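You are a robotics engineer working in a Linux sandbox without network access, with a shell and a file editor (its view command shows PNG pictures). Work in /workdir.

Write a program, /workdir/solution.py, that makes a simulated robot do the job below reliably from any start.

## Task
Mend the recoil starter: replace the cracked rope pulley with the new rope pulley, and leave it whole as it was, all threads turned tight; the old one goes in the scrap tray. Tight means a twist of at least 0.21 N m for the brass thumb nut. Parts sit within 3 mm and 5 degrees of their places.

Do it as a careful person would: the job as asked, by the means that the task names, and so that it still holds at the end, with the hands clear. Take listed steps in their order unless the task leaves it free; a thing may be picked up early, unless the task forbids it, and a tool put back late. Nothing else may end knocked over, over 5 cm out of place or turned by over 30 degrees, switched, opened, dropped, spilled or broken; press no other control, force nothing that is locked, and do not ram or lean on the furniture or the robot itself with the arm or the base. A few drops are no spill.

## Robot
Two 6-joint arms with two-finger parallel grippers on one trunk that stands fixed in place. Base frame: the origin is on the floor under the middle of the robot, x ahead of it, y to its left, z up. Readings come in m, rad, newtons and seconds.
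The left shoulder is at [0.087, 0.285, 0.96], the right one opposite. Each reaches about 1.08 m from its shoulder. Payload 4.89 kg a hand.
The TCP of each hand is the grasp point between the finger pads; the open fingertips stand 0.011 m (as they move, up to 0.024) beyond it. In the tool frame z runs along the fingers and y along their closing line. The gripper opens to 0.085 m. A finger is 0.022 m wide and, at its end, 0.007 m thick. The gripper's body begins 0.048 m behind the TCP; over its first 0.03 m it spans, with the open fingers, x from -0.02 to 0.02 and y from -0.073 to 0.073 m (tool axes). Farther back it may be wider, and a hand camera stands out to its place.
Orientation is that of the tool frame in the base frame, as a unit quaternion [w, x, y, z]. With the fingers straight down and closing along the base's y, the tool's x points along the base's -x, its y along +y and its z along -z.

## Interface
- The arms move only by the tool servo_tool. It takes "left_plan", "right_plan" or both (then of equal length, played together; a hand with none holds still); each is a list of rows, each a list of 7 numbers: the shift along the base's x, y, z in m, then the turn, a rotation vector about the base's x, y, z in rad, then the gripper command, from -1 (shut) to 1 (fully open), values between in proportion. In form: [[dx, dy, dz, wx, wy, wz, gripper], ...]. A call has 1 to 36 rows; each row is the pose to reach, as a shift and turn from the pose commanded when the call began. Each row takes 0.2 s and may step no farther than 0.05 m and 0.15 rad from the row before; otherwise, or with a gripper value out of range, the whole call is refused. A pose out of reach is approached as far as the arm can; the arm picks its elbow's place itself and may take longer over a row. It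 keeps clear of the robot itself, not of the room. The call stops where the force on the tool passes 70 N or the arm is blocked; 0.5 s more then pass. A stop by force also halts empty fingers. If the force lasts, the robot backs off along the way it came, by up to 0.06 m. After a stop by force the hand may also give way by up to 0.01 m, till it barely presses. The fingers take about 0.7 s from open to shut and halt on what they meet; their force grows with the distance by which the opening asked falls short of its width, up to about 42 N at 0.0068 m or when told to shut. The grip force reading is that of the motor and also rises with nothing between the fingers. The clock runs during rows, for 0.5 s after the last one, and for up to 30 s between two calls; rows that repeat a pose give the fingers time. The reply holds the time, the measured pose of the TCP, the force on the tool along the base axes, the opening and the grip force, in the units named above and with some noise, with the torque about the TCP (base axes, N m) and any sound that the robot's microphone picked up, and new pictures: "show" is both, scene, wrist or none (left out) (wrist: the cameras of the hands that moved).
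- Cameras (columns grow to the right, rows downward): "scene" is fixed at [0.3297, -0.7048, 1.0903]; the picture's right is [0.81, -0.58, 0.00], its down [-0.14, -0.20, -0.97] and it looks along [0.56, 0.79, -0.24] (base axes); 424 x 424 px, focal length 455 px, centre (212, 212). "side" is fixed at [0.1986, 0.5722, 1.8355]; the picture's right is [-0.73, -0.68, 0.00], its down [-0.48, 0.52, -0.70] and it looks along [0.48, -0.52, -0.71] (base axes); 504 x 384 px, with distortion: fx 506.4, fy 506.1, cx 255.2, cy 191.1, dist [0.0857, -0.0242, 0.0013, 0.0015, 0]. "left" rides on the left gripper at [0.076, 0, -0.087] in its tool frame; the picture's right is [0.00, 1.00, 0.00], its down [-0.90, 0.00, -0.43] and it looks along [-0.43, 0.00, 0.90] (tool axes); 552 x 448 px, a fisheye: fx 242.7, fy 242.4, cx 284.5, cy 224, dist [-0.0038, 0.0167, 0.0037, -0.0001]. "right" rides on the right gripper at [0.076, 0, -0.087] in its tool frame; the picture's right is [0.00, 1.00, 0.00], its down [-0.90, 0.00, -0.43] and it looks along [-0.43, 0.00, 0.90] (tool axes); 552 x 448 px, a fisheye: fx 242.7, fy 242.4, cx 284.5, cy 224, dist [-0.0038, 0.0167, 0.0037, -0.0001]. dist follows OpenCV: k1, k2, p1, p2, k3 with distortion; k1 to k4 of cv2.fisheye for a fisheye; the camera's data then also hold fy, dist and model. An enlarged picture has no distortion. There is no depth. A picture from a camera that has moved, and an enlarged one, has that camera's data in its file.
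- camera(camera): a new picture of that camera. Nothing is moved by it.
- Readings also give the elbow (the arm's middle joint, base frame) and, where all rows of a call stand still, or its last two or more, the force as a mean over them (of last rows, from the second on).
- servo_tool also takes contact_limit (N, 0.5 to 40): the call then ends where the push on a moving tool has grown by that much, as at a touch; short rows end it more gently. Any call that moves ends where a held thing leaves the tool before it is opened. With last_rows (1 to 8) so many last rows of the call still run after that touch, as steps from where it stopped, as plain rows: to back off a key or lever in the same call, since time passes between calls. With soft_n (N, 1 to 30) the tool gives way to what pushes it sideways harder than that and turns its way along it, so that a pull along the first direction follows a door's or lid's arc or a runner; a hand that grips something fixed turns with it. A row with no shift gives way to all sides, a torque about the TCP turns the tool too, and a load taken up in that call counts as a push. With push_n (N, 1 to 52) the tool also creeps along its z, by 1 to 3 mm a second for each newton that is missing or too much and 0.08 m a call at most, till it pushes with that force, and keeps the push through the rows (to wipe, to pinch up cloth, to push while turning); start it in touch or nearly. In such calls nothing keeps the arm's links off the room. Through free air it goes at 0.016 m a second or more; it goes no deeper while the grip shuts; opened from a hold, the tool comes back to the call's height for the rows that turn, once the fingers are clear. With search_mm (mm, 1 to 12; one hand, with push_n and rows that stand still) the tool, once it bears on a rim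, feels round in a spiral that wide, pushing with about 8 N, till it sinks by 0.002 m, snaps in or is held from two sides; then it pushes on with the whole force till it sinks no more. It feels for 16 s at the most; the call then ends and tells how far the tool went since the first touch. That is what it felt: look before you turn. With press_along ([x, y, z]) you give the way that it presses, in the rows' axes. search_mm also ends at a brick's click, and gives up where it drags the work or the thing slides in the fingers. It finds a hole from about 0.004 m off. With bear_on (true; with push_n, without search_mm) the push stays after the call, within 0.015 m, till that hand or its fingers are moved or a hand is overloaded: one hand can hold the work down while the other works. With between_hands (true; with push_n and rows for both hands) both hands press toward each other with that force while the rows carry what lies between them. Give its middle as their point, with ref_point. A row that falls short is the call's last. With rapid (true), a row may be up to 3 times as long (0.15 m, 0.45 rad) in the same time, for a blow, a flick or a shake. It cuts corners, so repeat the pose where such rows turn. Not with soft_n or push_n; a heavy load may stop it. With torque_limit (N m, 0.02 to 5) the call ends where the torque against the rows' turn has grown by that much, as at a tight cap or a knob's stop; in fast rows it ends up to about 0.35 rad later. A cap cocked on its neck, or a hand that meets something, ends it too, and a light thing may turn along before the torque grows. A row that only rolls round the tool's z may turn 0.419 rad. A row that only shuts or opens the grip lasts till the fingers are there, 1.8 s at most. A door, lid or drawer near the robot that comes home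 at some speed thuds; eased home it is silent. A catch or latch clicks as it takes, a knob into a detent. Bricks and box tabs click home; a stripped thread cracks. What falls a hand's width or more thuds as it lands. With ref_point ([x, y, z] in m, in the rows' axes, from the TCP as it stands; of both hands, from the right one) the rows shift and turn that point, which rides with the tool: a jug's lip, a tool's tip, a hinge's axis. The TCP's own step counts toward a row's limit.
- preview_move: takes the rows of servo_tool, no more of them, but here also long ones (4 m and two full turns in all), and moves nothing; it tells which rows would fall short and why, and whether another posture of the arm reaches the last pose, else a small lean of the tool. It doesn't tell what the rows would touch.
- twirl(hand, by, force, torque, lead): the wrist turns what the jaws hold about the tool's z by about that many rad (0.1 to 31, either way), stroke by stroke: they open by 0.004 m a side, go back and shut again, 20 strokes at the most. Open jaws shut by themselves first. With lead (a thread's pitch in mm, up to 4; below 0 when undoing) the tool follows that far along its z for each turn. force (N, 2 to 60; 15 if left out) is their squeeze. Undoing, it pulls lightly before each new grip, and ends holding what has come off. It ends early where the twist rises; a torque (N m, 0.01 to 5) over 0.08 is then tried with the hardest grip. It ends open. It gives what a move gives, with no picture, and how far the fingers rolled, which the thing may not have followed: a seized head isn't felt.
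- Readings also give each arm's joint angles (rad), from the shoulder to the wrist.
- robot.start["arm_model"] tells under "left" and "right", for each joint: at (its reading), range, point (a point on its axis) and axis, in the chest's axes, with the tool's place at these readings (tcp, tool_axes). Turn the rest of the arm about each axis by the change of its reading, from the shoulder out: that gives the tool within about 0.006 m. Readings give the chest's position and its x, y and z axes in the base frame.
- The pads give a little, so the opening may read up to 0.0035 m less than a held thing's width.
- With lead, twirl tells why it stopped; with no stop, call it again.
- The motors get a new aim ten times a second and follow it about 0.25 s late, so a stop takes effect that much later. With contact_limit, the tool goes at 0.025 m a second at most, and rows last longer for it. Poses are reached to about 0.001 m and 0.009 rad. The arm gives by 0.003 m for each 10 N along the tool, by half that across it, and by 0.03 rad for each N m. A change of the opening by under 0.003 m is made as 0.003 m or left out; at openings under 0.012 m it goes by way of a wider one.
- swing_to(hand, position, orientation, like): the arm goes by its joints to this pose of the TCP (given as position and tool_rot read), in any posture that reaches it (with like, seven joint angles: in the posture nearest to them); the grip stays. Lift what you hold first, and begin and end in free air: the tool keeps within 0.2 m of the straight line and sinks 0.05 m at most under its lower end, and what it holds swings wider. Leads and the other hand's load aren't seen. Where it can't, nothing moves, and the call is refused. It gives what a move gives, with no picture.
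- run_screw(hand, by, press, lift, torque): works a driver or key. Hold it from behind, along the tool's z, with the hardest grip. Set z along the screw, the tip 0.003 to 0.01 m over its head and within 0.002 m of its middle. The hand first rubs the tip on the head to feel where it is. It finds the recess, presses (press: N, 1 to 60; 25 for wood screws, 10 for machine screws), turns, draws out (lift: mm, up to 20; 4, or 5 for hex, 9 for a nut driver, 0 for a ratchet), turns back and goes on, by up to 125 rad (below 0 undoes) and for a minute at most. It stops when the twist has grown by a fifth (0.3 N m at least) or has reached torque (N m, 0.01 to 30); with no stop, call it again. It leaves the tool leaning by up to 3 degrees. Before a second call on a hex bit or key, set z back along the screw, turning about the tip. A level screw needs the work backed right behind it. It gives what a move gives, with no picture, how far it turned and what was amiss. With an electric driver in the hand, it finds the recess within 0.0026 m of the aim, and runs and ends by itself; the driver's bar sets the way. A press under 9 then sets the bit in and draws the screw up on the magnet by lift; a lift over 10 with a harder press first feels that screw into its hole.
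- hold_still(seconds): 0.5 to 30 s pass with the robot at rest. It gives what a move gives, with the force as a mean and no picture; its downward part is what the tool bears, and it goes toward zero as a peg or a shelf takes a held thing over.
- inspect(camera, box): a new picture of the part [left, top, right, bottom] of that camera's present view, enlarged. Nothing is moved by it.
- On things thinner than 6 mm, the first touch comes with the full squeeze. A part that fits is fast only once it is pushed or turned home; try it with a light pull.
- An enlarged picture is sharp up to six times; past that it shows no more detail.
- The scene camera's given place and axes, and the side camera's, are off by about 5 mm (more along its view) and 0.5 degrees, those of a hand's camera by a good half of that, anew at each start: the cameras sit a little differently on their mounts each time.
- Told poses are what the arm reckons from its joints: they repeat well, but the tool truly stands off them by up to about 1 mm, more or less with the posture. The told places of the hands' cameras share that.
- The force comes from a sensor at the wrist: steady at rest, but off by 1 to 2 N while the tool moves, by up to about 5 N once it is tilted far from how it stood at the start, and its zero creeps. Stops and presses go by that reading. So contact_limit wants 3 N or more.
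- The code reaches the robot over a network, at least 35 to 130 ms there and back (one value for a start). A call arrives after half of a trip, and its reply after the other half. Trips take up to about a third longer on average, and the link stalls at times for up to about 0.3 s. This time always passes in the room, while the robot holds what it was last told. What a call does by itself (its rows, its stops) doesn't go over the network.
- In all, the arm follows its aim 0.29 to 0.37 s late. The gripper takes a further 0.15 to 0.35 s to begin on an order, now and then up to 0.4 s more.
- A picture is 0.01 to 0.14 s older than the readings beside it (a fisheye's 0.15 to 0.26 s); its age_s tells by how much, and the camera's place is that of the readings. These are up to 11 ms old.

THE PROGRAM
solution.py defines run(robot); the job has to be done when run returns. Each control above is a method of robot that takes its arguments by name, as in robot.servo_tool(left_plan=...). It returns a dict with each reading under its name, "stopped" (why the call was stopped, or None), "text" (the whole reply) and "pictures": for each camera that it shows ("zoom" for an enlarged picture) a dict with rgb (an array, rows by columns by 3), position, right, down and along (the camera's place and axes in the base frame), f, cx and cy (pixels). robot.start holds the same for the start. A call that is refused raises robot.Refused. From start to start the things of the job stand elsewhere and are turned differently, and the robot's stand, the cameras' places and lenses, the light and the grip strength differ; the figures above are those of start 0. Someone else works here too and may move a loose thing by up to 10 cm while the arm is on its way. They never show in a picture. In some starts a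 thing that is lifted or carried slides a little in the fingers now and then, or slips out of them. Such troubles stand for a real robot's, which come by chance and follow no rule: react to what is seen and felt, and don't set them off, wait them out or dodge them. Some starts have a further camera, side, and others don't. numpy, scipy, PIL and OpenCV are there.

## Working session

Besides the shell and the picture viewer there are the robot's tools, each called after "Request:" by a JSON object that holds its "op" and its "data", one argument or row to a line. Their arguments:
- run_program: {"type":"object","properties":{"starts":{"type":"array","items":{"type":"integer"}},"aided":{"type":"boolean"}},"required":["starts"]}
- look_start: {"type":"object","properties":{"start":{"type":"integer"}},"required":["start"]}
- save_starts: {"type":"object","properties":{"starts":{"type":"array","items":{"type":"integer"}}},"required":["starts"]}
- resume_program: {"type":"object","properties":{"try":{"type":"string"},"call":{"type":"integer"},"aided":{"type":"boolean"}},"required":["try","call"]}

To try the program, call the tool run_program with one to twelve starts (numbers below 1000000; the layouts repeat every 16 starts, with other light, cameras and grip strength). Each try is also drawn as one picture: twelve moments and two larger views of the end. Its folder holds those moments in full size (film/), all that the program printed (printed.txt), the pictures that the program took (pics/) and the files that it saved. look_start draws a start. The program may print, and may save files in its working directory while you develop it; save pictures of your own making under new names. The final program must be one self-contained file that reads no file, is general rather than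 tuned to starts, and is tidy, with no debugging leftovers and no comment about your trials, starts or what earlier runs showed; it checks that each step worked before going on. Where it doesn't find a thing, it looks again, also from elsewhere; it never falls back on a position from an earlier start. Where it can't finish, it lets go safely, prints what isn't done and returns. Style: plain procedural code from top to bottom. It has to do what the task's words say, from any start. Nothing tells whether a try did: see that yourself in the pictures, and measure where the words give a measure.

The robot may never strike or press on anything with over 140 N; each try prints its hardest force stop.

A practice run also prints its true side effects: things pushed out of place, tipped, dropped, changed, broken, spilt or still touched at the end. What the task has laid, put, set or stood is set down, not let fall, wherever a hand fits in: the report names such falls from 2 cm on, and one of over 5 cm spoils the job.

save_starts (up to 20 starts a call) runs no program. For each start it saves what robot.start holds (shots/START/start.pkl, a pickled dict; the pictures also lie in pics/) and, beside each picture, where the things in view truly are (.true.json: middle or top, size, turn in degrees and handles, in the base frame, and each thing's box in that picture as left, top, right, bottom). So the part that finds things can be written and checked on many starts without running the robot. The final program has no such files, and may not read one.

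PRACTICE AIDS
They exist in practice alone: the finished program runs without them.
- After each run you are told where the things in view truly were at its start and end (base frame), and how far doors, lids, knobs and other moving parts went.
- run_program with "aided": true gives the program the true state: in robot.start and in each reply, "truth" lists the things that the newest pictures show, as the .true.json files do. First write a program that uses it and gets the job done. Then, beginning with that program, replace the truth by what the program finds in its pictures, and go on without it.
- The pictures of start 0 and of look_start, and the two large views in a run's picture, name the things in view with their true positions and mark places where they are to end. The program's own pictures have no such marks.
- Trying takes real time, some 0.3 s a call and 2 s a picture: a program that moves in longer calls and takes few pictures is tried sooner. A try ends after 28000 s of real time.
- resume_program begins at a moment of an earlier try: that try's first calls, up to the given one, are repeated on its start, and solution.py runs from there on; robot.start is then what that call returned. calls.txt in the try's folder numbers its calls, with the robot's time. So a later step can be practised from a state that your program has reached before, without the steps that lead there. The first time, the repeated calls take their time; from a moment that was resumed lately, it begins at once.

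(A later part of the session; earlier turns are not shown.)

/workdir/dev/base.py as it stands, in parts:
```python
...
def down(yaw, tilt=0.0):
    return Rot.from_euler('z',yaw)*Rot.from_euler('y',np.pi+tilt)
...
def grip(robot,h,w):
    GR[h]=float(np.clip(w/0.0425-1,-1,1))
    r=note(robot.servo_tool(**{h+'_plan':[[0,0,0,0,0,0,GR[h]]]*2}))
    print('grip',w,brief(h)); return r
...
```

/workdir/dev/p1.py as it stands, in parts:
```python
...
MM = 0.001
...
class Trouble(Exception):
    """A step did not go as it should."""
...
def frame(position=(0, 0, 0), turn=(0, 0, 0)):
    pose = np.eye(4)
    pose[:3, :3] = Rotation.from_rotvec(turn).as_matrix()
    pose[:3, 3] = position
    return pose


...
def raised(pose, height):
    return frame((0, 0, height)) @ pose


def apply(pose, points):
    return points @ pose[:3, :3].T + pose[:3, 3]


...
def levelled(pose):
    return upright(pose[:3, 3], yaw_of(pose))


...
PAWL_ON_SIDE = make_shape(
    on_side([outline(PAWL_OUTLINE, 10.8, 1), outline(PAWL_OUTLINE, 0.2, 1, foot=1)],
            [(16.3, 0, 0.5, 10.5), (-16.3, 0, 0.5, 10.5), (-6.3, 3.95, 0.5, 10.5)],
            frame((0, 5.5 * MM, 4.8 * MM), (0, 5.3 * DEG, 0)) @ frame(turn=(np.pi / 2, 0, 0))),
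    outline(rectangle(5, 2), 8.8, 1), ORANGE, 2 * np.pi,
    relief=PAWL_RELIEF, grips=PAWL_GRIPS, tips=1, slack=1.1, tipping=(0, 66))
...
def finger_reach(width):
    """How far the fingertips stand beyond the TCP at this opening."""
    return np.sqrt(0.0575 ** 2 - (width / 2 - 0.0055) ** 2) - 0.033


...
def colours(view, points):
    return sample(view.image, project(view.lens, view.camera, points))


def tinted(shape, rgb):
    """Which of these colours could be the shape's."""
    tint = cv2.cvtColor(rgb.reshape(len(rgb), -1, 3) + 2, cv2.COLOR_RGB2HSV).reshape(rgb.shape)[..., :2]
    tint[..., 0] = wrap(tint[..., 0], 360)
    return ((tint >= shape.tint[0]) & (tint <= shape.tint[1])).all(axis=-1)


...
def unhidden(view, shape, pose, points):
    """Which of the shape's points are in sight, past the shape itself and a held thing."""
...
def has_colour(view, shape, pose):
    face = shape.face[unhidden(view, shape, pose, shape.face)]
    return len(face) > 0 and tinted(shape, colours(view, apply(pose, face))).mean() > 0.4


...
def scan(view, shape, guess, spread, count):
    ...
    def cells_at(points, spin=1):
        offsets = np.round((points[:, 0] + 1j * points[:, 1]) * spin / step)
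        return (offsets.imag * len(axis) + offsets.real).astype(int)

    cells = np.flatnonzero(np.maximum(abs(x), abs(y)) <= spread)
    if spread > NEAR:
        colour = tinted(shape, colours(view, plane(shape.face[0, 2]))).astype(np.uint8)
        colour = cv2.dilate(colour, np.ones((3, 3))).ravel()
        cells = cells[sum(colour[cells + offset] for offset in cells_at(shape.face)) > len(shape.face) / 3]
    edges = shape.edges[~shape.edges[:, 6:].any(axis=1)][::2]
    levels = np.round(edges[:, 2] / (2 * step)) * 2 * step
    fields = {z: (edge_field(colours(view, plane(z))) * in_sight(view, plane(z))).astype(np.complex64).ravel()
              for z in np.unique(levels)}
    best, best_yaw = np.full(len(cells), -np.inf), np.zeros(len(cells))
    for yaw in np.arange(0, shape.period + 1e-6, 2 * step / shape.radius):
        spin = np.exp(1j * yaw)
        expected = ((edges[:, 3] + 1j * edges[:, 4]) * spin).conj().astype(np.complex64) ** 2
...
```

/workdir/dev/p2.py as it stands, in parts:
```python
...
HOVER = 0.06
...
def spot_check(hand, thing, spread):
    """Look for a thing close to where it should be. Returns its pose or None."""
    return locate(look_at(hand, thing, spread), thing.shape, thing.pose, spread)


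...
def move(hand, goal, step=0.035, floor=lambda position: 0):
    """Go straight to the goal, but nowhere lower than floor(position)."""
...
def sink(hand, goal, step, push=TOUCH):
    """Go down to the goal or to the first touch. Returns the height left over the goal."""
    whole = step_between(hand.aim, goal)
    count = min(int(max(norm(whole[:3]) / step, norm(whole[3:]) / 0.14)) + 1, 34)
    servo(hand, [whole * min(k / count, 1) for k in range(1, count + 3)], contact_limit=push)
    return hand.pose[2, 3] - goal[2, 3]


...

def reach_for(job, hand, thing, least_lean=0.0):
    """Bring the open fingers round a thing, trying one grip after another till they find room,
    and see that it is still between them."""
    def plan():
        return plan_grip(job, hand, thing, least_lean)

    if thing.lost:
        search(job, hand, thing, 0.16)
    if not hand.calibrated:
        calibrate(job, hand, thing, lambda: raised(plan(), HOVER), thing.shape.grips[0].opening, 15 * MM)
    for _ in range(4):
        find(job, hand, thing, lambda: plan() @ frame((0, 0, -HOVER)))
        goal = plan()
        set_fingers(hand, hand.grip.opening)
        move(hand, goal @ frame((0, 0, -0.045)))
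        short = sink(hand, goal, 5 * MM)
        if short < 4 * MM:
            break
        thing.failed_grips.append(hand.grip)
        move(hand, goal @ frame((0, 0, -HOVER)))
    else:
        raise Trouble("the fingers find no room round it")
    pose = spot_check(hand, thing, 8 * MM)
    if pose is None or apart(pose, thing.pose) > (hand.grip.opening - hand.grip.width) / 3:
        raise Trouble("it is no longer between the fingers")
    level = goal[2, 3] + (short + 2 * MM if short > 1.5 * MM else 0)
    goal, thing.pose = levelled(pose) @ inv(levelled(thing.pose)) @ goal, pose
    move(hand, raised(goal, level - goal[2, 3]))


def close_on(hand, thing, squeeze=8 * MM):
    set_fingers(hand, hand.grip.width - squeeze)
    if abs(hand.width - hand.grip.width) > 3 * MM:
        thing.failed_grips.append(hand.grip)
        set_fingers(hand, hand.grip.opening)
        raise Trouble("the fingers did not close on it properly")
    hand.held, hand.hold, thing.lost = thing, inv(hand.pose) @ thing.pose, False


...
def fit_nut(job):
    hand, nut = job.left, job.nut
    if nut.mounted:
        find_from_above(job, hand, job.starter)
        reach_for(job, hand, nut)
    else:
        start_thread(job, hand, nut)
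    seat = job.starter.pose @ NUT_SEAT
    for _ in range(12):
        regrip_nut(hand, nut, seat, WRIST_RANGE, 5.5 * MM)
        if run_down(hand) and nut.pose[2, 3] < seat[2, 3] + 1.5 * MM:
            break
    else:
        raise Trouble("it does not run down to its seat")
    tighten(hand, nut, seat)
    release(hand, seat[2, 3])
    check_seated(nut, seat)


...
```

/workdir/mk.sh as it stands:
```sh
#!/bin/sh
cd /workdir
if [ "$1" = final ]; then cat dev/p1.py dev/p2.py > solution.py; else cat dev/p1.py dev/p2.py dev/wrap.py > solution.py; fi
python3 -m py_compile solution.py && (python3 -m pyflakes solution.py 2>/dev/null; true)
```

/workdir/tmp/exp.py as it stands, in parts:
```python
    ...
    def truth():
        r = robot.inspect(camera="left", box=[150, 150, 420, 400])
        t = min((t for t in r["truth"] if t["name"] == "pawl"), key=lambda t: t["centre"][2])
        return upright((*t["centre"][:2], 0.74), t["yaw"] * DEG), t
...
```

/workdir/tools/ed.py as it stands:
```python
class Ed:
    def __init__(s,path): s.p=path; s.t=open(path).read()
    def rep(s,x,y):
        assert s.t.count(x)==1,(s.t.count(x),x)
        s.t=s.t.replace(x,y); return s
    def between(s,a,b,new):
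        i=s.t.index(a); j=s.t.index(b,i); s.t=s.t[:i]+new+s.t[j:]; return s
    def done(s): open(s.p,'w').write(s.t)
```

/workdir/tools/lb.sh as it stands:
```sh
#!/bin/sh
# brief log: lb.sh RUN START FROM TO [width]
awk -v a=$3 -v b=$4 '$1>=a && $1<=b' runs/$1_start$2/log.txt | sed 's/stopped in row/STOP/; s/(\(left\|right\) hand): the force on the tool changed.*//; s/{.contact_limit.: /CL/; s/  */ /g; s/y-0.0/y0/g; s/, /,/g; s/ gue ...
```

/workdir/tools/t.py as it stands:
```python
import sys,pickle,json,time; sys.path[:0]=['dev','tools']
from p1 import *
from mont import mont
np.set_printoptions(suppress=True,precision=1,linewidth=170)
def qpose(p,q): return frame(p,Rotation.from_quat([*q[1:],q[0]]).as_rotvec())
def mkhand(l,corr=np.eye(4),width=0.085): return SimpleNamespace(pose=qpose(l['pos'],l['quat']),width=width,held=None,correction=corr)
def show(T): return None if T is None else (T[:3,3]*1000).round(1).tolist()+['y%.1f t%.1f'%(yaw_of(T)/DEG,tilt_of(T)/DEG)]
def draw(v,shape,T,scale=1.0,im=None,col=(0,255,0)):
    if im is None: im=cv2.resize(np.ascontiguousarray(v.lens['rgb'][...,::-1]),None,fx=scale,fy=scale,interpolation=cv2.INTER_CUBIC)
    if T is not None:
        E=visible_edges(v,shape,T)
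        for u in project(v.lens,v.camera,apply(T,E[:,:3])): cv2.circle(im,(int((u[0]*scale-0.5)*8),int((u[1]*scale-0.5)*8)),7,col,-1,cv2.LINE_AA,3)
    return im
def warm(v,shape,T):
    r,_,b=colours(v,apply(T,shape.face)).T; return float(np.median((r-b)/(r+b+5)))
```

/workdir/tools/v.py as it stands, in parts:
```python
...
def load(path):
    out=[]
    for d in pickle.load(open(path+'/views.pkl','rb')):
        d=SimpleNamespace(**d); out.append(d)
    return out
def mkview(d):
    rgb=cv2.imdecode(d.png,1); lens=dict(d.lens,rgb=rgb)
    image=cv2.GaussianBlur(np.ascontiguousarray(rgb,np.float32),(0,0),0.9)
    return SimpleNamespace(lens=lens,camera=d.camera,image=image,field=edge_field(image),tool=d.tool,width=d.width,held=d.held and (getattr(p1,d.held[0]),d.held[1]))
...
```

View /tmp/v.png

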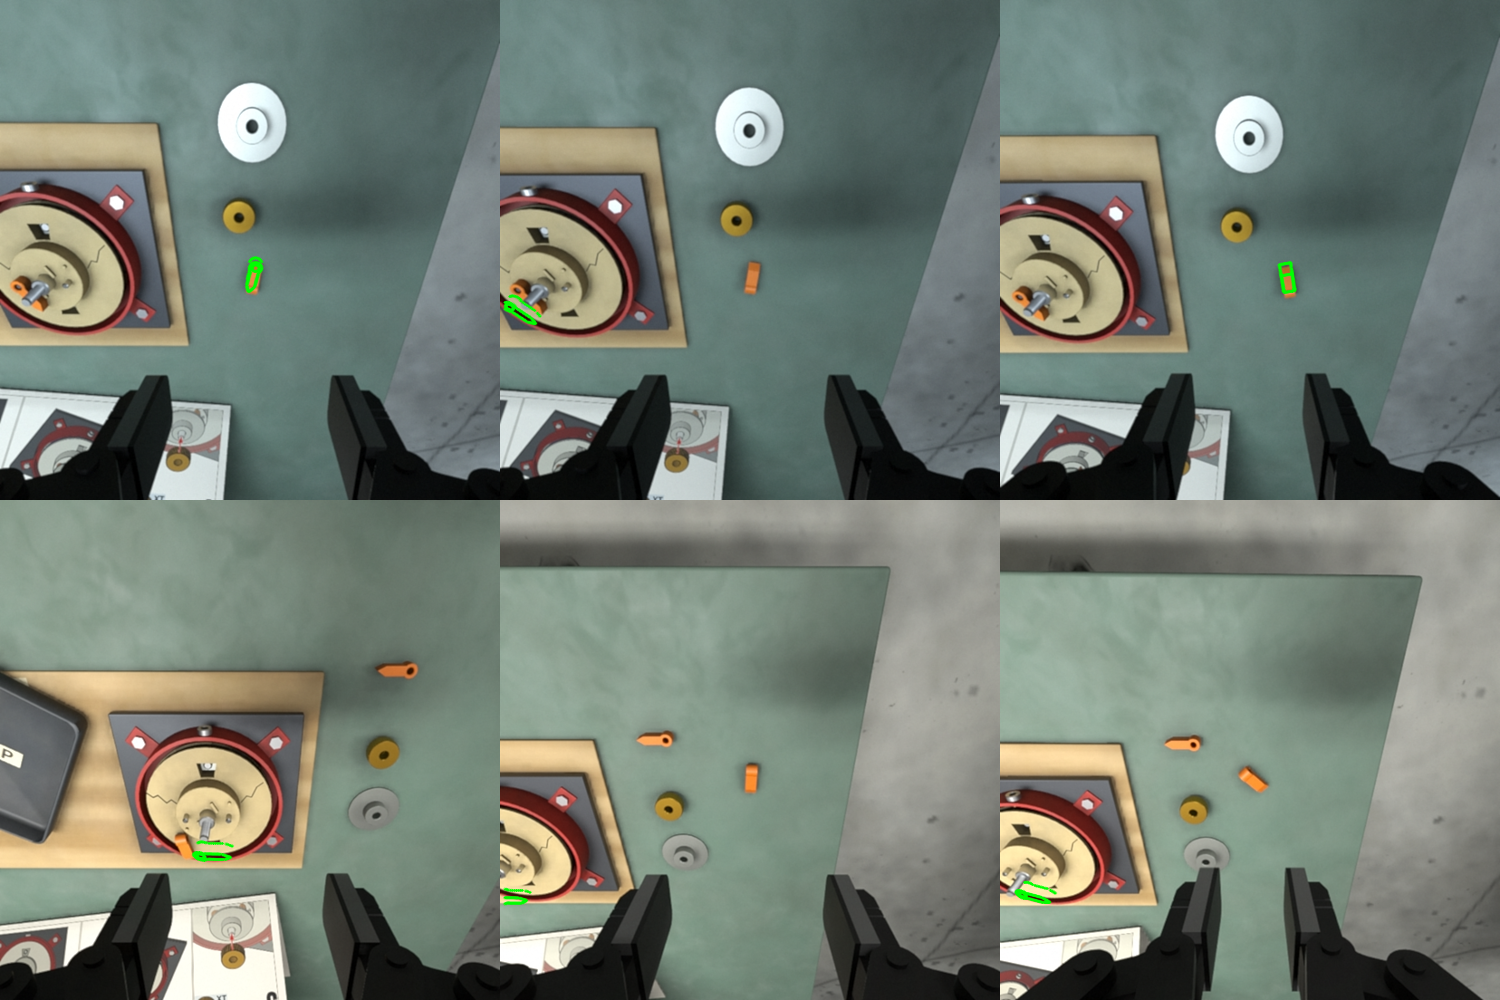

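```bash
cd /workdir && export OMP_NUM_THREADS=1 && python3 - <<'E'
import sys; sys.path[:0]=['tools']
from ed import Ed
e=Ed('dev/p1.py')
e.rep('''apply(pose, face))).mean() > 0.4''','''apply(pose, face))).mean() > 0.7''')
e.rep('''> len(shape.face) / 3]''','''> 0.6 * len(shape.face)]''')
e.done()
e=Ed('dev/p2.py')
e.between('''        move(hand, goal @ frame((0, 0, -0.045)))''','def close_on(','''        move(hand, goal @ frame((0, 0, -0.045)))
        landing = feel_down(hand, goal, 8 * MM if thing.shape is PAWL_ON_SIDE else 0)
        if landing[2, 3] < goal[2, 3] + 5 * MM:
            break
        thing.failed_grips.append(hand.grip)
        move(hand, goal @ frame((0, 0, -HOVER)))
    else:
        raise Trouble("the fingers find no room round it")
    pose = spot_check(hand, thing, 8 * MM)
    if pose is None or abs(landing[:3, 1] @ (pose - thing.pose)[:3, 3]) > (hand.width - hand.grip.width) / 2:
        raise Trouble("it is no longer between the fingers")
    goal, thing.pose = levelled(pose) @ inv(levelled(thing.pose)) @ landing, pose
    move(hand, raised(goal, landing[2, 3] - goal[2, 3]))


''')
e.rep('''def reach_for(''','''def feel_down(hand, goal, beyond):
    """Bring the open fingers down to the goal, and beyond it where a thing lies so low that they
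    must touch down. Returns the pose at which they can close, which makes them longer."""
    short = sink(hand, goal, 5 * MM)
    if beyond and short < 1.5 * MM:
        goal = goal @ frame((0, 0, beyond))
        short = sink(hand, goal, 2 * MM)
    if short < 1.5 * MM:
        return goal
    growth = finger_reach(hand.grip.width) - finger_reach(hand.grip.opening)
    return goal @ frame((0, 0, 0.7 * MM - growth - short))


def reach_for(''')
e.rep('''nut.pose[2, 3] < seat[2, 3] + 1.5 * MM''','''nut.pose[2, 3] < seat[2, 3] + 4 * MM''')
e.done()
E
./mk.sh; cat > tools/wide.py <<'E'
import sys,glob; sys.path[:0]=['dev','tools']
from v import *
import collections
S=collections.defaultdict(list)
for p in sum([glob.glob('runs/%s_start*'%r) for r in sys.argv[1:]],[]):
    for d in load(p):
        if d.pose is None or d.truth is None or norm(np.array(d.truth['centre'][:2])-d.pose[:2,3])>0.03 or d.spread<=0.025: continue
        v=mkview(d); sh=getattr(p1,d.shape); f=sh.face[unhidden(v,sh,d.pose,sh.face)]
        if len(f): S[d.shape,d.spread>0.05].append((tinted(sh,colours(v,apply(d.pose,f))).mean(), len(f)/len(sh.face),p[5:],d.n))
for k,a in sorted(S.items()): print(k,len(a),[(round(x[0],2),round(x[1],2),*x[2:]) for x in sorted(a)[:3]])
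E
python3 tools/wide.py 019 020 023 025 | sed 's/np.float64//g'
```

```text
('NEW_PULLEY', False) 8 [((1.0), 1.0, '023_start16', 35), ((1.0), 1.0, '023_start21', 35), ((1.0), 1.0, '023_start25', 35)]
('NEW_PULLEY', True) 31 [((1.0), 0.92, '019_start15', 26), ((1.0), 0.93, '020_start15', 26), ((1.0), 1.0, '019_start1', 26)]
('NUT', False) 4 [((1.0), 1.0, '023_start16', 98), ((1.0), 1.0, '023_start21', 98), ((1.0), 1.0, '023_start25', 98)]
('NUT', True) 20 [((0.47), 1.0, '019_start3', 191), ((0.53), 1.0, '019_start3', 108), ((0.53), 1.0, '019_start3', 196)]
('PAWL', False) 25 [((1.0), 1.0, '023_start16', 180), ((1.0), 1.0, '023_start16', 215), ((1.0), 1.0, '023_start16', 250)]
('PAWL', True) 24 [((1.0), 1.0, '020_start5', 127), ((1.0), 1.0, '023_start16', 178), ((1.0), 1.0, '023_start16', 213)]
('PAWL_ON_SIDE', False) 30 [((1.0), 1.0, '023_start28', 179), ((1.0), 1.0, '025_start16', 148), ((1.0), 1.0, '025_start16', 170)]
('PAWL_ON_SIDE', True) 24 [((1.0), 1.0, '023_start28', 177), ((1.0), 1.0, '025_start16', 168), ((1.0), 1.0, '025_start16', 216)]
('PAWL_UPSIDE_DOWN', False) 6 [((1.0), 1.0, '025_start16', 194), ((1.0), 1.0, '025_start16', 332), ((1.0), 1.0, '025_start16', 483)]
('PAWL_UPSIDE_DOWN', True) 10 [((1.0), 1.0, '023_start25', 177), ((1.0), 1.0, '023_start25', 317), ((1.0), 1.0, '025_start16', 192)]
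('PLATE', False) 4 [((1.0), 1.0, '023_start16', 143), ((1.0), 1.0, '023_start21', 154), ((1.0), 1.0, '023_start25', 142)]
('PLATE', True) 4 [((1.0), 1.0, '023_start16', 141), ((1.0), 1.0, '023_start21', 152), ((1.0), 1.0, '023_start25', 140)]
('STARTER', False) 8 [((1.0), 1.0, '023_start16', 4), ((1.0), 1.0, '023_start21', 4), ((1.0), 1.0, '023_start25', 4)]
('STARTER', True) 32 [((0.38), 1.0, '019_start4', 21), ((0.46), 1.0, '019_start4', 26), ((0.52), 1.0, '019_start4', 31)]
('TRAY', False) 8 [((1.0), 1.0, '023_start16', 30), ((1.0), 1.0, '023_start21', 30), ((1.0), 1.0, '023_start25', 30)]
('TRAY', True) 28 [((0.72), 1.0, '019_start1', 24), ((0.76), 1.0, '019_start7', 24), ((0.76), 1.0, '020_start7', 24)]
```

```bash
cd /workdir && export OMP_NUM_THREADS=1 && sed -i 's/apply(pose, face))).mean() > 0.7/apply(pose, face))).mean() > 0.6/' dev/p1.py && ./mk.sh && python3 - <<'E'
import sys,glob; sys.path[:0]=['dev','tools']
from v import *
for p in sorted(glob.glob('runs/019_start*')+glob.glob('runs/02[035]_start*')):
    out=[]
    for d in load(p):
        if d.pose is None or d.spread<=0.05 or d.shape not in('STARTER','TRAY'): continue
        v=mkview(d); sh=getattr(p1,d.shape); f=sh.face[unhidden(v,sh,d.pose,sh.face)]
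        out.append('%s%d:%.2f'%(d.shape[0],d.n,tinted(sh,colours(v,apply(d.pose,f))).mean()))
    print(p[5:],*out[:5],end=' | ')
E
```

```text
019_start1 S2:0.87 T24:0.72 | 019_start10 S2:0.84 T24:1.00 | 019_start11 S2:0.88 T24:1.00 | 019_start15 S2:0.84 T24:1.00 | 019_start2 S2:0.93 T24:1.00 | 019_start3 S2:0.96 T24:1.00 | 019_start4 S2:0.93 S21:0.38 S26:0.46 S31:0.52 S40:0.88 | 019_start5 S2:0.90 T25:1.00 | 019_start6 S2:0.86 T24:1.00 | 019_start7 S2:0.96 T24:0.76 | 019_start8 S2:0.98 T24:1.00 | 019_start9 S3:0.87 T25:1.00 | 020_start12 S2:0.80 T24:1.00 | 020_start13 S2:0.81 T24:1.00 | 020_start14 S2:0.87 T24:1.00 | 020_start15 S2:0.83 T24:1.00 | 020_start4 S2:0.90 T24:1.00 | 020_start5 S2:0.90 T25:1.00 | 020_start7 S2:0.98 T24:0.76 | 020_start9 S3:0.89 T25:1.00 | 023_start16 S2:0.84 T28:1.00 | 023_start21 S2:0.84 T28:1.00 | 023_start25 S2:0.89 T28:1.00 | 023_start28 S2:0.86 T28:1.00 | 025_start16 S2:0.82 T28:1.00 | 025_start21 S2:0.84 T28:1.00 | 025_start25 S2:0.94 T28:1.00 | 025_start28 S2:0.86 T28:1.00 | 
```

Request:
{"op": "run_program", "data": {
  "starts": [16,28,17,18,19,20],
  "aided": true
}}

```text
start 16: the program ran to its end; ended at 1133 s after 605 calls; force stops 0; side effects: none; picture: runs/029_start16/film.png
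truly, at the start (base frame, m): new rope pulley middle [0.928, -0.298, 0.766], turned -67.0 degrees; pawl middle [0.864, 0.126, 0.802], turned 28.0 degrees; pawl middle [0.846, 0.154, 0.802], turned -152.0 degrees; friction plate middle [0.855, 0.14, 0.816], turned -90.0 degrees; brass thumb nut middle [0.855, 0.14, 0.83], turned -90.0 degrees; cracked rope pulley middle [0.855, 0.14, 0.786], turned -90.0 degrees; scrap top [0.806, -0.07, 0.75], turned 59.0 degrees; scrap tray middle [0.806, -0.07, 0.759], turned 59.0 degrees; starter board middle [0.855, -0.06, 0.743], turned -90.0 degrees; starter housing middle [0.855, 0.14, 0.789], turned -90.0 degrees
truly, at the end (base frame, m): new rope pulley middle [0.854, 0.138, 0.786], turned -88.0 degrees; pawl middle [0.864, 0.124, 0.802], turned 30.0 degrees; pawl middle [0.844, 0.152, 0.802], turned -152.0 degrees; friction plate middle [0.855, 0.138, 0.816], turned -91.0 degrees; brass thumb nut middle [0.855, 0.139, 0.83], turned -121.0 degrees; cracked rope pulley middle [0.807, -0.072, 0.77], turned -90.0 degrees; scrap top [0.806, -0.071, 0.75], turned 59.0 degrees
Trying to take off the near pawl: dropped for the test.
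Trying to take off the far pawl: dropped for the test.
Trying to fit the near pawl: dropped for the test.
Trying to fit the far pawl: dropped for the test.
The starter is mended.

start 28: the program ran to its end; ended at 856 s after 464 calls; force stops 0; side effects: none; picture: runs/029_start28/film.png
truly, at the start (base frame, m): new rope pulley middle [0.775, -0.293, 0.766], turned 93.0 degrees; pawl middle [0.864, 0.126, 0.802], turned 28.0 degrees; pawl middle [0.846, 0.154, 0.802], turned -152.0 degrees; friction plate middle [0.855, 0.14, 0.816], turned -90.0 degrees; brass thumb nut middle [0.855, 0.14, 0.83], turned -90.0 degrees; cracked rope pulley middle [0.855, 0.14, 0.786], turned -90.0 degrees; scrap top [0.816, -0.094, 0.75], turned -126.0 degrees; scrap tray middle [0.816, -0.094, 0.759], turned -126.0 degrees; starter board middle [0.855, -0.06, 0.743], turned -90.0 degrees
truly, at the end (base frame, m): new rope pulley middle [0.775, -0.293, 0.766], turned 93.0 degrees; pawl middle [0.927, 0.183, 0.761], turned -3.0 degrees; pawl middle [0.742, 0.298, 0.745], turned -91.0 degrees; friction plate middle [0.883, 0.306, 0.747], turned -90.0 degrees; brass thumb nut middle [0.815, 0.302, 0.747], turned -96.0 degrees; cracked rope pulley middle [0.854, 0.14, 0.786], turned -91.0 degrees; scrap top [0.816, -0.094, 0.75], turned -126.0 degrees
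Trying to take off the near pawl: dropped for the test.
Trying to take off the far pawl: dropped for the test.
Trying to take off the far pawl: the fingers find no room round it.
Trying to take off the far pawl: the fingers find no room round it.
Trying to take off the far pawl: the fingers find no room round it.
Trying to take off the far pawl: the fingers find no room round it.
Trying to take off the far pawl: the fingers find no room round it.
Trying to take off the far pawl: the fingers find no room round it.
Trying to take off the far pawl: the fingers find no room round it.
Not done: take off the far pawl; lay the cracked pulley in the tray; fit the new pulley; fit the near pawl; fit the far pawl; fit the friction plate; fit and tighten the thumb nut

start 17: the program ran to its end; ended at 1359 s after 725 calls; force stops 0; side effects: none; picture: runs/029_start17/film.png
truly, at the start (base frame, m): new rope pulley middle [0.81, -0.281, 0.766], turned 106.0 degrees; pawl middle [0.864, 0.176, 0.802], turned 28.0 degrees; friction plate middle [0.855, 0.19, 0.816], turned -90.0 degrees; brass thumb nut middle [0.855, 0.19, 0.83], turned -90.0 degrees; cracked rope pulley middle [0.855, 0.19, 0.786], turned -90.0 degrees; scrap top [0.895, -0.051, 0.75], turned 89.0 degrees; starter housing middle [0.855, 0.19, 0.789], turned -90.0 degrees; starter board middle [0.855, -0.01, 0.743], turned -90.0 degrees; scrap tray middle [0.895, -0.051, 0.759], turned 89.0 degrees
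truly, at the end (base frame, m): new rope pulley middle [0.855, 0.191, 0.786], turned 91.0 degrees; pawl middle [0.865, 0.177, 0.802], turned 30.0 degrees; pawl middle [0.846, 0.204, 0.802], turned -151.0 degrees; friction plate middle [0.856, 0.191, 0.816], turned -90.0 degrees; brass thumb nut middle [0.855, 0.191, 0.83], turned 34.0 degrees; cracked rope pulley middle [0.892, -0.05, 0.77], turned -103.0 degrees; scrap top [0.895, -0.051, 0.75], turned 89.0 degrees
Trying to take off the friction plate: it slipped out of the fingers.
Trying to take off the near pawl: dropped for the test.
Trying to take off the far pawl: dropped for the test.
Trying to fit the near pawl: dropped for the test.
Trying to fit the near pawl: it slipped out of the fingers.
Trying to fit the far pawl: dropped for the test.
Trying to fit the far pawl: the fingers did not close on it properly.
Trying to fit the far pawl: it slipped out of the fingers.
Trying to fit the far pawl: it slipped out of the fingers.
Trying to fit the far pawl: it slipped out of the fingers.
The starter is mended.

start 18: the program ran to its end; ended at 1055 s after 576 calls; force stops 0; side effects: none; picture: runs/029_start18/film.png
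truly, at the start (base frame, m): new rope pulley middle [0.979, -0.174, 0.766], turned 176.0 degrees; pawl middle [0.914, 0.276, 0.802], turned 28.0 degrees; pawl middle [0.896, 0.304, 0.802], turned -152.0 degrees; friction plate middle [0.905, 0.29, 0.816], turned -90.0 degrees; brass thumb nut middle [0.905, 0.29, 0.83], turned -90.0 degrees; cracked rope pulley middle [0.905, 0.29, 0.786], turned -90.0 degrees; scrap top [0.862, 0.081, 0.75], turned -19.0 degrees; starter housing middle [0.905, 0.29, 0.789], turned -90.0 degrees
truly, at the end (base frame, m): new rope pulley middle [0.906, 0.289, 0.786], turned -89.0 degrees; pawl middle [0.916, 0.274, 0.802], turned 28.0 degrees; pawl middle [0.897, 0.302, 0.802], turned -151.0 degrees; friction plate middle [0.907, 0.289, 0.816], turned -90.0 degrees; brass thumb nut middle [0.906, 0.289, 0.83], turned 41.0 degrees; cracked rope pulley middle [0.865, 0.079, 0.77], turned -90.0 degrees; scrap top [0.863, 0.08, 0.75], turned -19.0 degrees
Trying to take off the near pawl: dropped for the test.
Trying to take off the far pawl: dropped for the test.
Trying to fit the near pawl: dropped for the test.
Trying to fit the far pawl: dropped for the test.
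The starter is mended.

start 19: the program ran to its end; ended at 1183 s after 650 calls; force stops 0; side effects: none; picture: runs/029_start19/film.png
truly, at the start (base frame, m): new rope pulley middle [0.908, -0.258, 0.766], turned 51.0 degrees; pawl middle [0.864, 0.176, 0.802], turned 28.0 degrees; pawl middle [0.846, 0.204, 0.802], turned -152.0 degrees; friction plate middle [0.855, 0.19, 0.816], turned -90.0 degrees; brass thumb nut middle [0.855, 0.19, 0.83], turned -90.0 degrees; cracked rope pulley middle [0.855, 0.19, 0.786], turned -90.0 degrees; scrap top [0.913, -0.035, 0.75], turned 31.0 degrees; starter housing middle [0.855, 0.19, 0.789], turned -90.0 degrees; starter board middle [0.855, -0.01, 0.743], turned -90.0 degrees
truly, at the end (base frame, m): new rope pulley middle [0.855, 0.19, 0.786], turned 90.0 degrees; pawl middle [0.864, 0.176, 0.802], turned 28.0 degrees; pawl middle [0.845, 0.205, 0.802], turned -153.0 degrees; friction plate middle [0.855, 0.19, 0.816], turned -91.0 degrees; brass thumb nut middle [0.855, 0.19, 0.83], turned 33.0 degrees; cracked rope pulley middle [0.913, -0.035, 0.77], turned -106.0 degrees; scrap top [0.913, -0.035, 0.75], turned 31.0 degrees
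Trying to take off the near pawl: dropped for the test.
Trying to take off the far pawl: dropped for the test.
Trying to fit the near pawl: dropped for the test.
Trying to fit the far pawl: dropped for the test.
The starter is mended.

start 20: the program ran to its end; ended at 1414 s after 781 calls; force stops 0; side effects: none; picture: runs/029_start20/film.png
truly, at the start (base frame, m): new rope pulley middle [0.797, -0.198, 0.766], turned -176.0 degrees; pawl middle [0.864, 0.276, 0.802], turned 28.0 degrees; pawl middle [0.846, 0.304, 0.802], turned -152.0 degrees; friction plate middle [0.855, 0.29, 0.816], turned -90.0 degrees; brass thumb nut middle [0.855, 0.29, 0.83], turned -90.0 degrees; cracked rope pulley middle [0.855, 0.29, 0.786], turned -90.0 degrees; scrap top [0.843, 0.038, 0.75], turned 120.0 degrees; scrap tray middle [0.843, 0.038, 0.759], turned 120.0 degrees; starter board middle [0.855, 0.09, 0.743], turned -90.0 degrees
truly, at the end (base frame, m): new rope pulley middle [0.856, 0.292, 0.786], turned -90.0 degrees; pawl middle [0.865, 0.278, 0.802], turned 28.0 degrees; pawl middle [0.847, 0.306, 0.802], turned -152.0 degrees; friction plate middle [0.856, 0.292, 0.816], turned -90.0 degrees; brass thumb nut middle [0.855, 0.292, 0.83], turned -163.0 degrees; cracked rope pulley middle [0.842, 0.039, 0.77], turned -89.0 degrees; scrap top [0.843, 0.039, 0.75], turned 120.0 degrees
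Trying to take off the near pawl: dropped for the test.
Trying to take off the far pawl: dropped for the test.
Trying to take off the far pawl: the fingers did not close on it properly.
Trying to take off the far pawl: the fingers did not close on it properly.
Trying to take off the far pawl: the fingers did not close on it properly.
Trying to take off the far pawl: the fingers did not close on it properly.
Trying to take off the far pawl: the fingers did not close on it properly.
Trying to take off the far pawl: the spot on the bench is not free.
Trying to set it down: the spot on the bench is not free.
Trying to set it down: the spot on the bench is not free.
Trying to lay the cracked pulley in the tray: it is caught on something.
Trying to fit the near pawl: dropped for the test.
Trying to fit the far pawl: dropped for the test.
The starter is mended.
```

```bash
cd /workdir && export OMP_NUM_THREADS=1 && for s in 28 20; do n=$(grep "INJECTED DROP far" runs/029_start$s/log.txt | head -1 | awk '{print $1}'); echo "== $s $n"; tools/lb.sh 029 $s $n $((n+ (s==28?36:150) )) 150 | grep -v "> take\|> search\|TROUBLE take\|> close_on" | sed 's/ (74[0-9] [0-9]* 740 y-[0-9]* t0)//' | uniq -f1 | head -75; done
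```

```text
== 28 217
217 !! INJECTED DROP far pawl row 2 of 20
219 ! TROUBLE carry dropped for the test
219 ! TROUBLE park dropped for the test
224 recognise PAWL(929.1 185.8 746.2 y167.0 t0.0)s0.47 true (927 183 753 y-3 t90)
226 recognise PAWL_ON_SIDE(924.2 183.7 762.3 y-3.3 t4.1)s0.78 true (927 183 753 y-3 t90)
226 plan PAWL_ON_SIDE turn 0 w10 shift 0 (919.7 184.0 791.8 y-3.3 t0.0)
228 locate PAWL_ON_SIDE -> (923.3 183.5 762.3 y-3.1 t4.1) s0.70 true (927 183 753 y-3 t90)
228 plan PAWL_ON_SIDE turn 0 w10 shift 0 (918.7 183.8 791.8 y-3.1 t0.0)
231 . l (918.9 183.8 806.2 y-3.0 t0.4) w24.4 F [0.9,-0.8,0.9] j0.06 CL3.0} STOP 9 
232 plan PAWL_ON_SIDE turn 0 w10 shift 4 (914.7 184.0 791.8 y-3.1 t0.0)
234 locate PAWL_ON_SIDE -> (923.0 183.6 762.4 y-3.2 t4.1) s0.68 true (927 183 753 y-3 t90)
234 plan PAWL_ON_SIDE turn 0 w10 shift 4 (914.4 184.2 791.8 y-3.2 t0.0)
237 . l (914.4 184.0 806.5 y-3.0 t0.1) w24.4 F [-0.2,0.5,1.4] j0.07 CL3.0} STOP 8 
238 plan PAWL_ON_SIDE turn 0 w10 shift -4 (922.4 183.7 791.8 y-3.2 t0.0)
240 locate PAWL_ON_SIDE -> (923.5 183.8 762.3 y-3.2 t4.1) s0.67 true (927 183 753 y-3 t90)
240 plan PAWL_ON_SIDE turn 0 w10 shift -4 (922.9 183.9 791.8 y-3.2 t0.0)
243 . l (923.1 184.0 806.2 y-3.4 t0.4) w24.4 F [0.5,-0.4,1.2] j0.05 CL3.0} STOP 8 
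244 plan PAWL_ON_SIDE turn 0 w10 shift 8 (910.9 184.5 791.8 y-3.2 t0.0)
246 locate PAWL_ON_SIDE -> (923.0 183.6 762.4 y-3.1 t4.1) s0.70 true (927 183 753 y-3 t90)
246 plan PAWL_ON_SIDE turn 0 w10 shift 8 (910.4 184.3 791.8 y-3.1 t0.0)
249 . l (910.0 184.6 806.6 y-3.0 t0.2) w24.4 F [0.1,0.1,1.5] j0.07 CL3.0} STOP 9 
250 ! TROUBLE reach_for the fingers find no room round it
== 20 218
218 !! INJECTED DROP far pawl row 2 of 20
220 ! TROUBLE carry dropped for the test
220 ! TROUBLE park dropped for the test
225 recognise PAWL(937.8 322.9 766.7 y-117.8 t50.7)s0.76 PAWL_UPSIDE_DOWN(959.8 324.0 745.7 y-113.8 t0.0)s0.69 true (976 319 738 y-111 t90) (883 464 7
227 recognise PAWL_ON_SIDE(976.3 320.2 739.9 y-110.6 t0.0)s0.89 true (976 319 738 y-111 t90) (883 464 740 y-90 t0)
227 plan PAWL_ON_SIDE turn 90 w33 shift -8 (982.2 317.5 769.8 y-20.6 t4.6)
229 locate PAWL_ON_SIDE -> (976.4 320.4 739.9 y-111.0 t0.0) s0.87 true (976 319 738 y-111 t90)
229 plan PAWL_ON_SIDE turn 90 w33 shift -8 (982.3 317.7 769.8 y-20.9 t4.6)
233 . l (982.1 317.8 769.2 y-21.2 t4.5) w44.9 F [-0.1,0.6,1.6] j-0.41 CL3.0} STOP 3 
234 locate PAWL_ON_SIDE -> (976.3 320.2 739.9 y-111.1 t0.0) s0.83 true (976 319 738 y-111 t90)
236 . l (982.2 317.4 771.6 y-20.7 t4.6) w25.3 F [0.0,-0.5,3.9] j-0.40 
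237 ! TROUBLE close_on the fingers did not close on it properly
242 recognise PAWL_ON_SIDE(972.1 318.5 745.7 y-108.7 t0.0)s0.77 true (976 317 738 y-109 t90) (883 464 740 y-90 t0)
244 recognise PAWL_ON_SIDE(976.5 319.0 739.8 y-109.2 t0.0)s0.92 true (976 317 738 y-109 t90) (883 464 740 y-90 t0)
244 plan PAWL_ON_SIDE turn 90 w33 shift -4 (978.7 317.8 769.5 y-19.2 t4.7)
246 locate PAWL_ON_SIDE -> (975.9 318.8 739.8 y-109.4 t0.0) s0.88 true (976 317 738 y-109 t90)
246 plan PAWL_ON_SIDE turn 90 w33 shift -4 (978.1 317.6 769.4 y-19.3 t4.5)
250 . l (977.8 318.3 769.0 y-19.4 t4.2) w43.9 F [-0.4,0.0,1.4] j-0.38 CL3.0} STOP 3 
251 locate PAWL_ON_SIDE -> (975.9 318.5 739.8 y-109.5 t0.0) s0.81 true (976 317 738 y-109 t90)
253 . l (978.6 317.3 772.8 y-19.4 t5.0) w21.2 F [0.1,-0.6,5.0] j-0.38 
254 ! TROUBLE close_on the fingers did not close on it properly
259 recognise PAWL_ON_SIDE(978.0 315.0 735.2 y-108.9 t3.6)s0.78 true (976 314 738 y-108 t90) (883 464 740 y-90 t0)
261 recognise PAWL_ON_SIDE(976.1 315.6 739.2 y-107.5 t0.0)s0.92 true (976 314 738 y-108 t90) (883 464 740 y-90 t0)
263 locate PAWL_ON_SIDE -> (976.3 315.3 739.2 y-107.6 t0.0) s0.87 true (976 314 738 y-108 t90)
267 . l (974.9 315.9 769.2 y-17.3 t4.7) w43.9 F [0.2,-0.3,0.9] j-0.34 CL3.0} STOP 3 
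268 locate PAWL_ON_SIDE -> (976.1 315.0 739.8 y-108.1 t3.7) s0.87 true (976 314 738 y-108 t90)
270 . l (974.6 314.6 770.8 y-18.3 t4.7) w25.3 F [0.6,-0.2,3.0] j-0.35 
271 ! TROUBLE close_on the fingers did not close on it properly
276 recognise PAWL_ON_SIDE(972.2 312.6 745.7 y-105.9 t0.0)s0.77 true (976 312 738 y-106 t90) (883 464 740 y-90 t0)
278 recognise PAWL_ON_SIDE(976.2 313.2 739.6 y-105.5 t0.0)s0.92 true (976 312 738 y-106 t90) (883 464 740 y-90 t0)
278 plan PAWL_ON_SIDE turn 90 w33 shift 4 (970.8 314.4 768.6 y-15.5 t4.8)
280 locate PAWL_ON_SIDE -> (976.7 312.9 739.6 y-105.6 t0.0) s0.87 true (976 312 738 y-106 t90)
280 plan PAWL_ON_SIDE turn 90 w33 shift 4 (971.2 314.2 768.6 y-15.6 t4.9)
283 . l (971.2 314.0 769.2 y-15.6 t5.0) w43.9 F [0.7,0.1,1.4] j-0.31 CL3.0} STOP 12 
284 . l (971.2 314.1 769.2 y-15.6 t5.0) w43.9 F [0.4,0.1,1.7] j-0.31 CL3.0} STOP 3 
285 locate PAWL_ON_SIDE -> (976.4 313.0 739.6 y-106.1 t0.0) s0.84 true (976 312 738 y-106 t90)
287 . l (971.3 314.1 771.0 y-16.2 t4.7) w24.4 F [0.5,-0.9,2.4] j-0.32 
288 ! TROUBLE close_on the fingers did not close on it properly
293 recognise PAWL_ON_SIDE(972.4 310.4 745.7 y-104.9 t0.0)s0.79 true (976 310 738 y-105 t90) (883 464 740 y-90 t0)
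295 recognise PAWL_ON_SIDE(976.7 310.8 739.7 y-104.7 t0.0)s0.92 true (976 310 738 y-105 t90) (883 464 740 y-90 t0)
295 plan PAWL_ON_SIDE turn 90 w33 shift 8 (967.3 313.0 768.4 y-14.6 t5.0)
297 locate PAWL_ON_SIDE -> (975.5 310.9 739.7 y-104.7 t0.0) s0.87 true (976 310 738 y-105 t90)
297 plan PAWL_ON_SIDE turn 90 w33 shift 8 (966.2 313.1 768.4 y-14.6 t4.7)
301 . l (966.1 313.2 769.1 y-14.5 t4.7) w44.4 F [0.0,0.1,1.5] j-0.29 CL3.0} STOP 3 
302 locate PAWL_ON_SIDE -> (976.3 310.7 739.7 y-105.1 t0.0) s0.83 true (976 310 738 y-105 t90)
304 . l (967.5 312.1 770.8 y-15.4 t4.6) w24.4 F [0.4,-0.1,2.8] j-0.30 
305 ! TROUBLE close_on the fingers did not close on it properly
310 recognise PAWL_ON_SIDE(971.7 307.7 745.7 y-103.3 t0.0)s0.80 true (976 307 738 y-103 t90) (883 464 740 y-90 t0)
312 recognise PAWL_ON_SIDE(976.0 307.8 739.5 y-103.1 t0.0)s0.93 true (976 307 738 y-103 t90) (883 464 740 y-90 t0)
312 plan PAWL_ON_SIDE turn 0 w10 shift 0 (974.3 308.0 769.9 y-103.1 t4.9)
315 locate PAWL_ON_SIDE -> (976.6 309.0 742.6 y-103.2 t0.0) s0.92 true (976 307 738 y-103 t90)
315 plan PAWL_ON_SIDE turn 0 w10 shift 0 (974.8 309.2 772.8 y-103.3 t5.0)
318 . l (974.3 308.9 781.3 y-103.2 t4.8) w23.7 F [0.6,0.2,0.6] j-1.83 CL3.0} STOP 10 
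319 plan PAWL_ON_SIDE turn 180 w10 shift 0 (974.8 309.2 772.8 y76.7 t5.0)
322 locate PAWL_ON_SIDE -> (976.3 308.7 738.2 y-103.3 t0.0) s0.89 true (976 307 738 y-103 t90)
322 plan PAWL_ON_SIDE turn 180 w10 shift 0 (974.5 308.9 768.5 y76.7 t4.9)
325 . l (974.2 309.4 776.7 y76.6 t4.9) w23.7 F [0.9,-0.3,0.2] j1.31 CL3.0} STOP 10 
326 plan PAWL_ON_SIDE turn 0 w10 shift 4 (975.4 312.8 768.6 y-103.3 t4.9)
329 locate PAWL_ON_SIDE -> (976.4 309.0 742.4 y-103.2 t0.0) s0.92 true (976 307 738 y-103 t90)
329 plan PAWL_ON_SIDE turn 0 w10 shift 4 (975.5 313.1 772.8 y-103.3 t5.0)
332 . l (975.4 312.9 774.1 y-103.2 t4.9) w23.7 F [0.0,0.2,0.4] j-1.83 CL3.0} STOP 11 
333 . l (975.3 312.9 773.9 y-103.2 t4.9) w23.7 F [0.1,0.4,0.6] j-1.83 CL3.0} STOP 3 
334 locate PAWL_ON_SIDE -> (976.7 312.2 745.5 y-103.1 t0.0) s0.81 true (976 307 738 y-103 t90)
336 . l (975.4 316.1 773.1 y-103.2 t4.9) w11.3 F [0.2,0.0,0.4] j-1.83 
336 > tip_over left
336 > park left
339 locate PAWL_ON_SIDE -> (827.5 520.3 763.7 y-91.9 t0.3) s0.65 true (828 515 757 y-90 t89)
341 . l (825.5 525.0 772.9 y-90.1 t5.0) w11.3 F [0.6,0.1,0.5] j-1.89 CL3.0} STOP 3 
342 locate PAWL_ON_SIDE -> (827.5 520.6 745.3 y-90.9 t0.3) s0.71 true (828 516 738 y-89 t89)
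344 . l (825.9 525.0 773.0 y-90.1 t4.6) w11.3 F [0.2,0.1,1.2] j-1.88 CL3.0} STOP 4 
344 ! TROUBLE park the spot on the bench is not free
344 > park left
347 locate PAWL_ON_SIDE -> (763.0 548.8 763.4 y-88.8 t0.2) s0.69 true (763 544 756 y-87 t89)
349 . l (761.2 553.4 772.8 y-88.0 t4.8) w11.3 F [0.8,0.3,1.0] j-1.92 CL3.0} STOP 4 
350 locate PAWL_ON_SIDE -> (763.0 548.7 745.2 y-88.8 t0.2) s0.67 true (763 544 738 y-87 t89)
```

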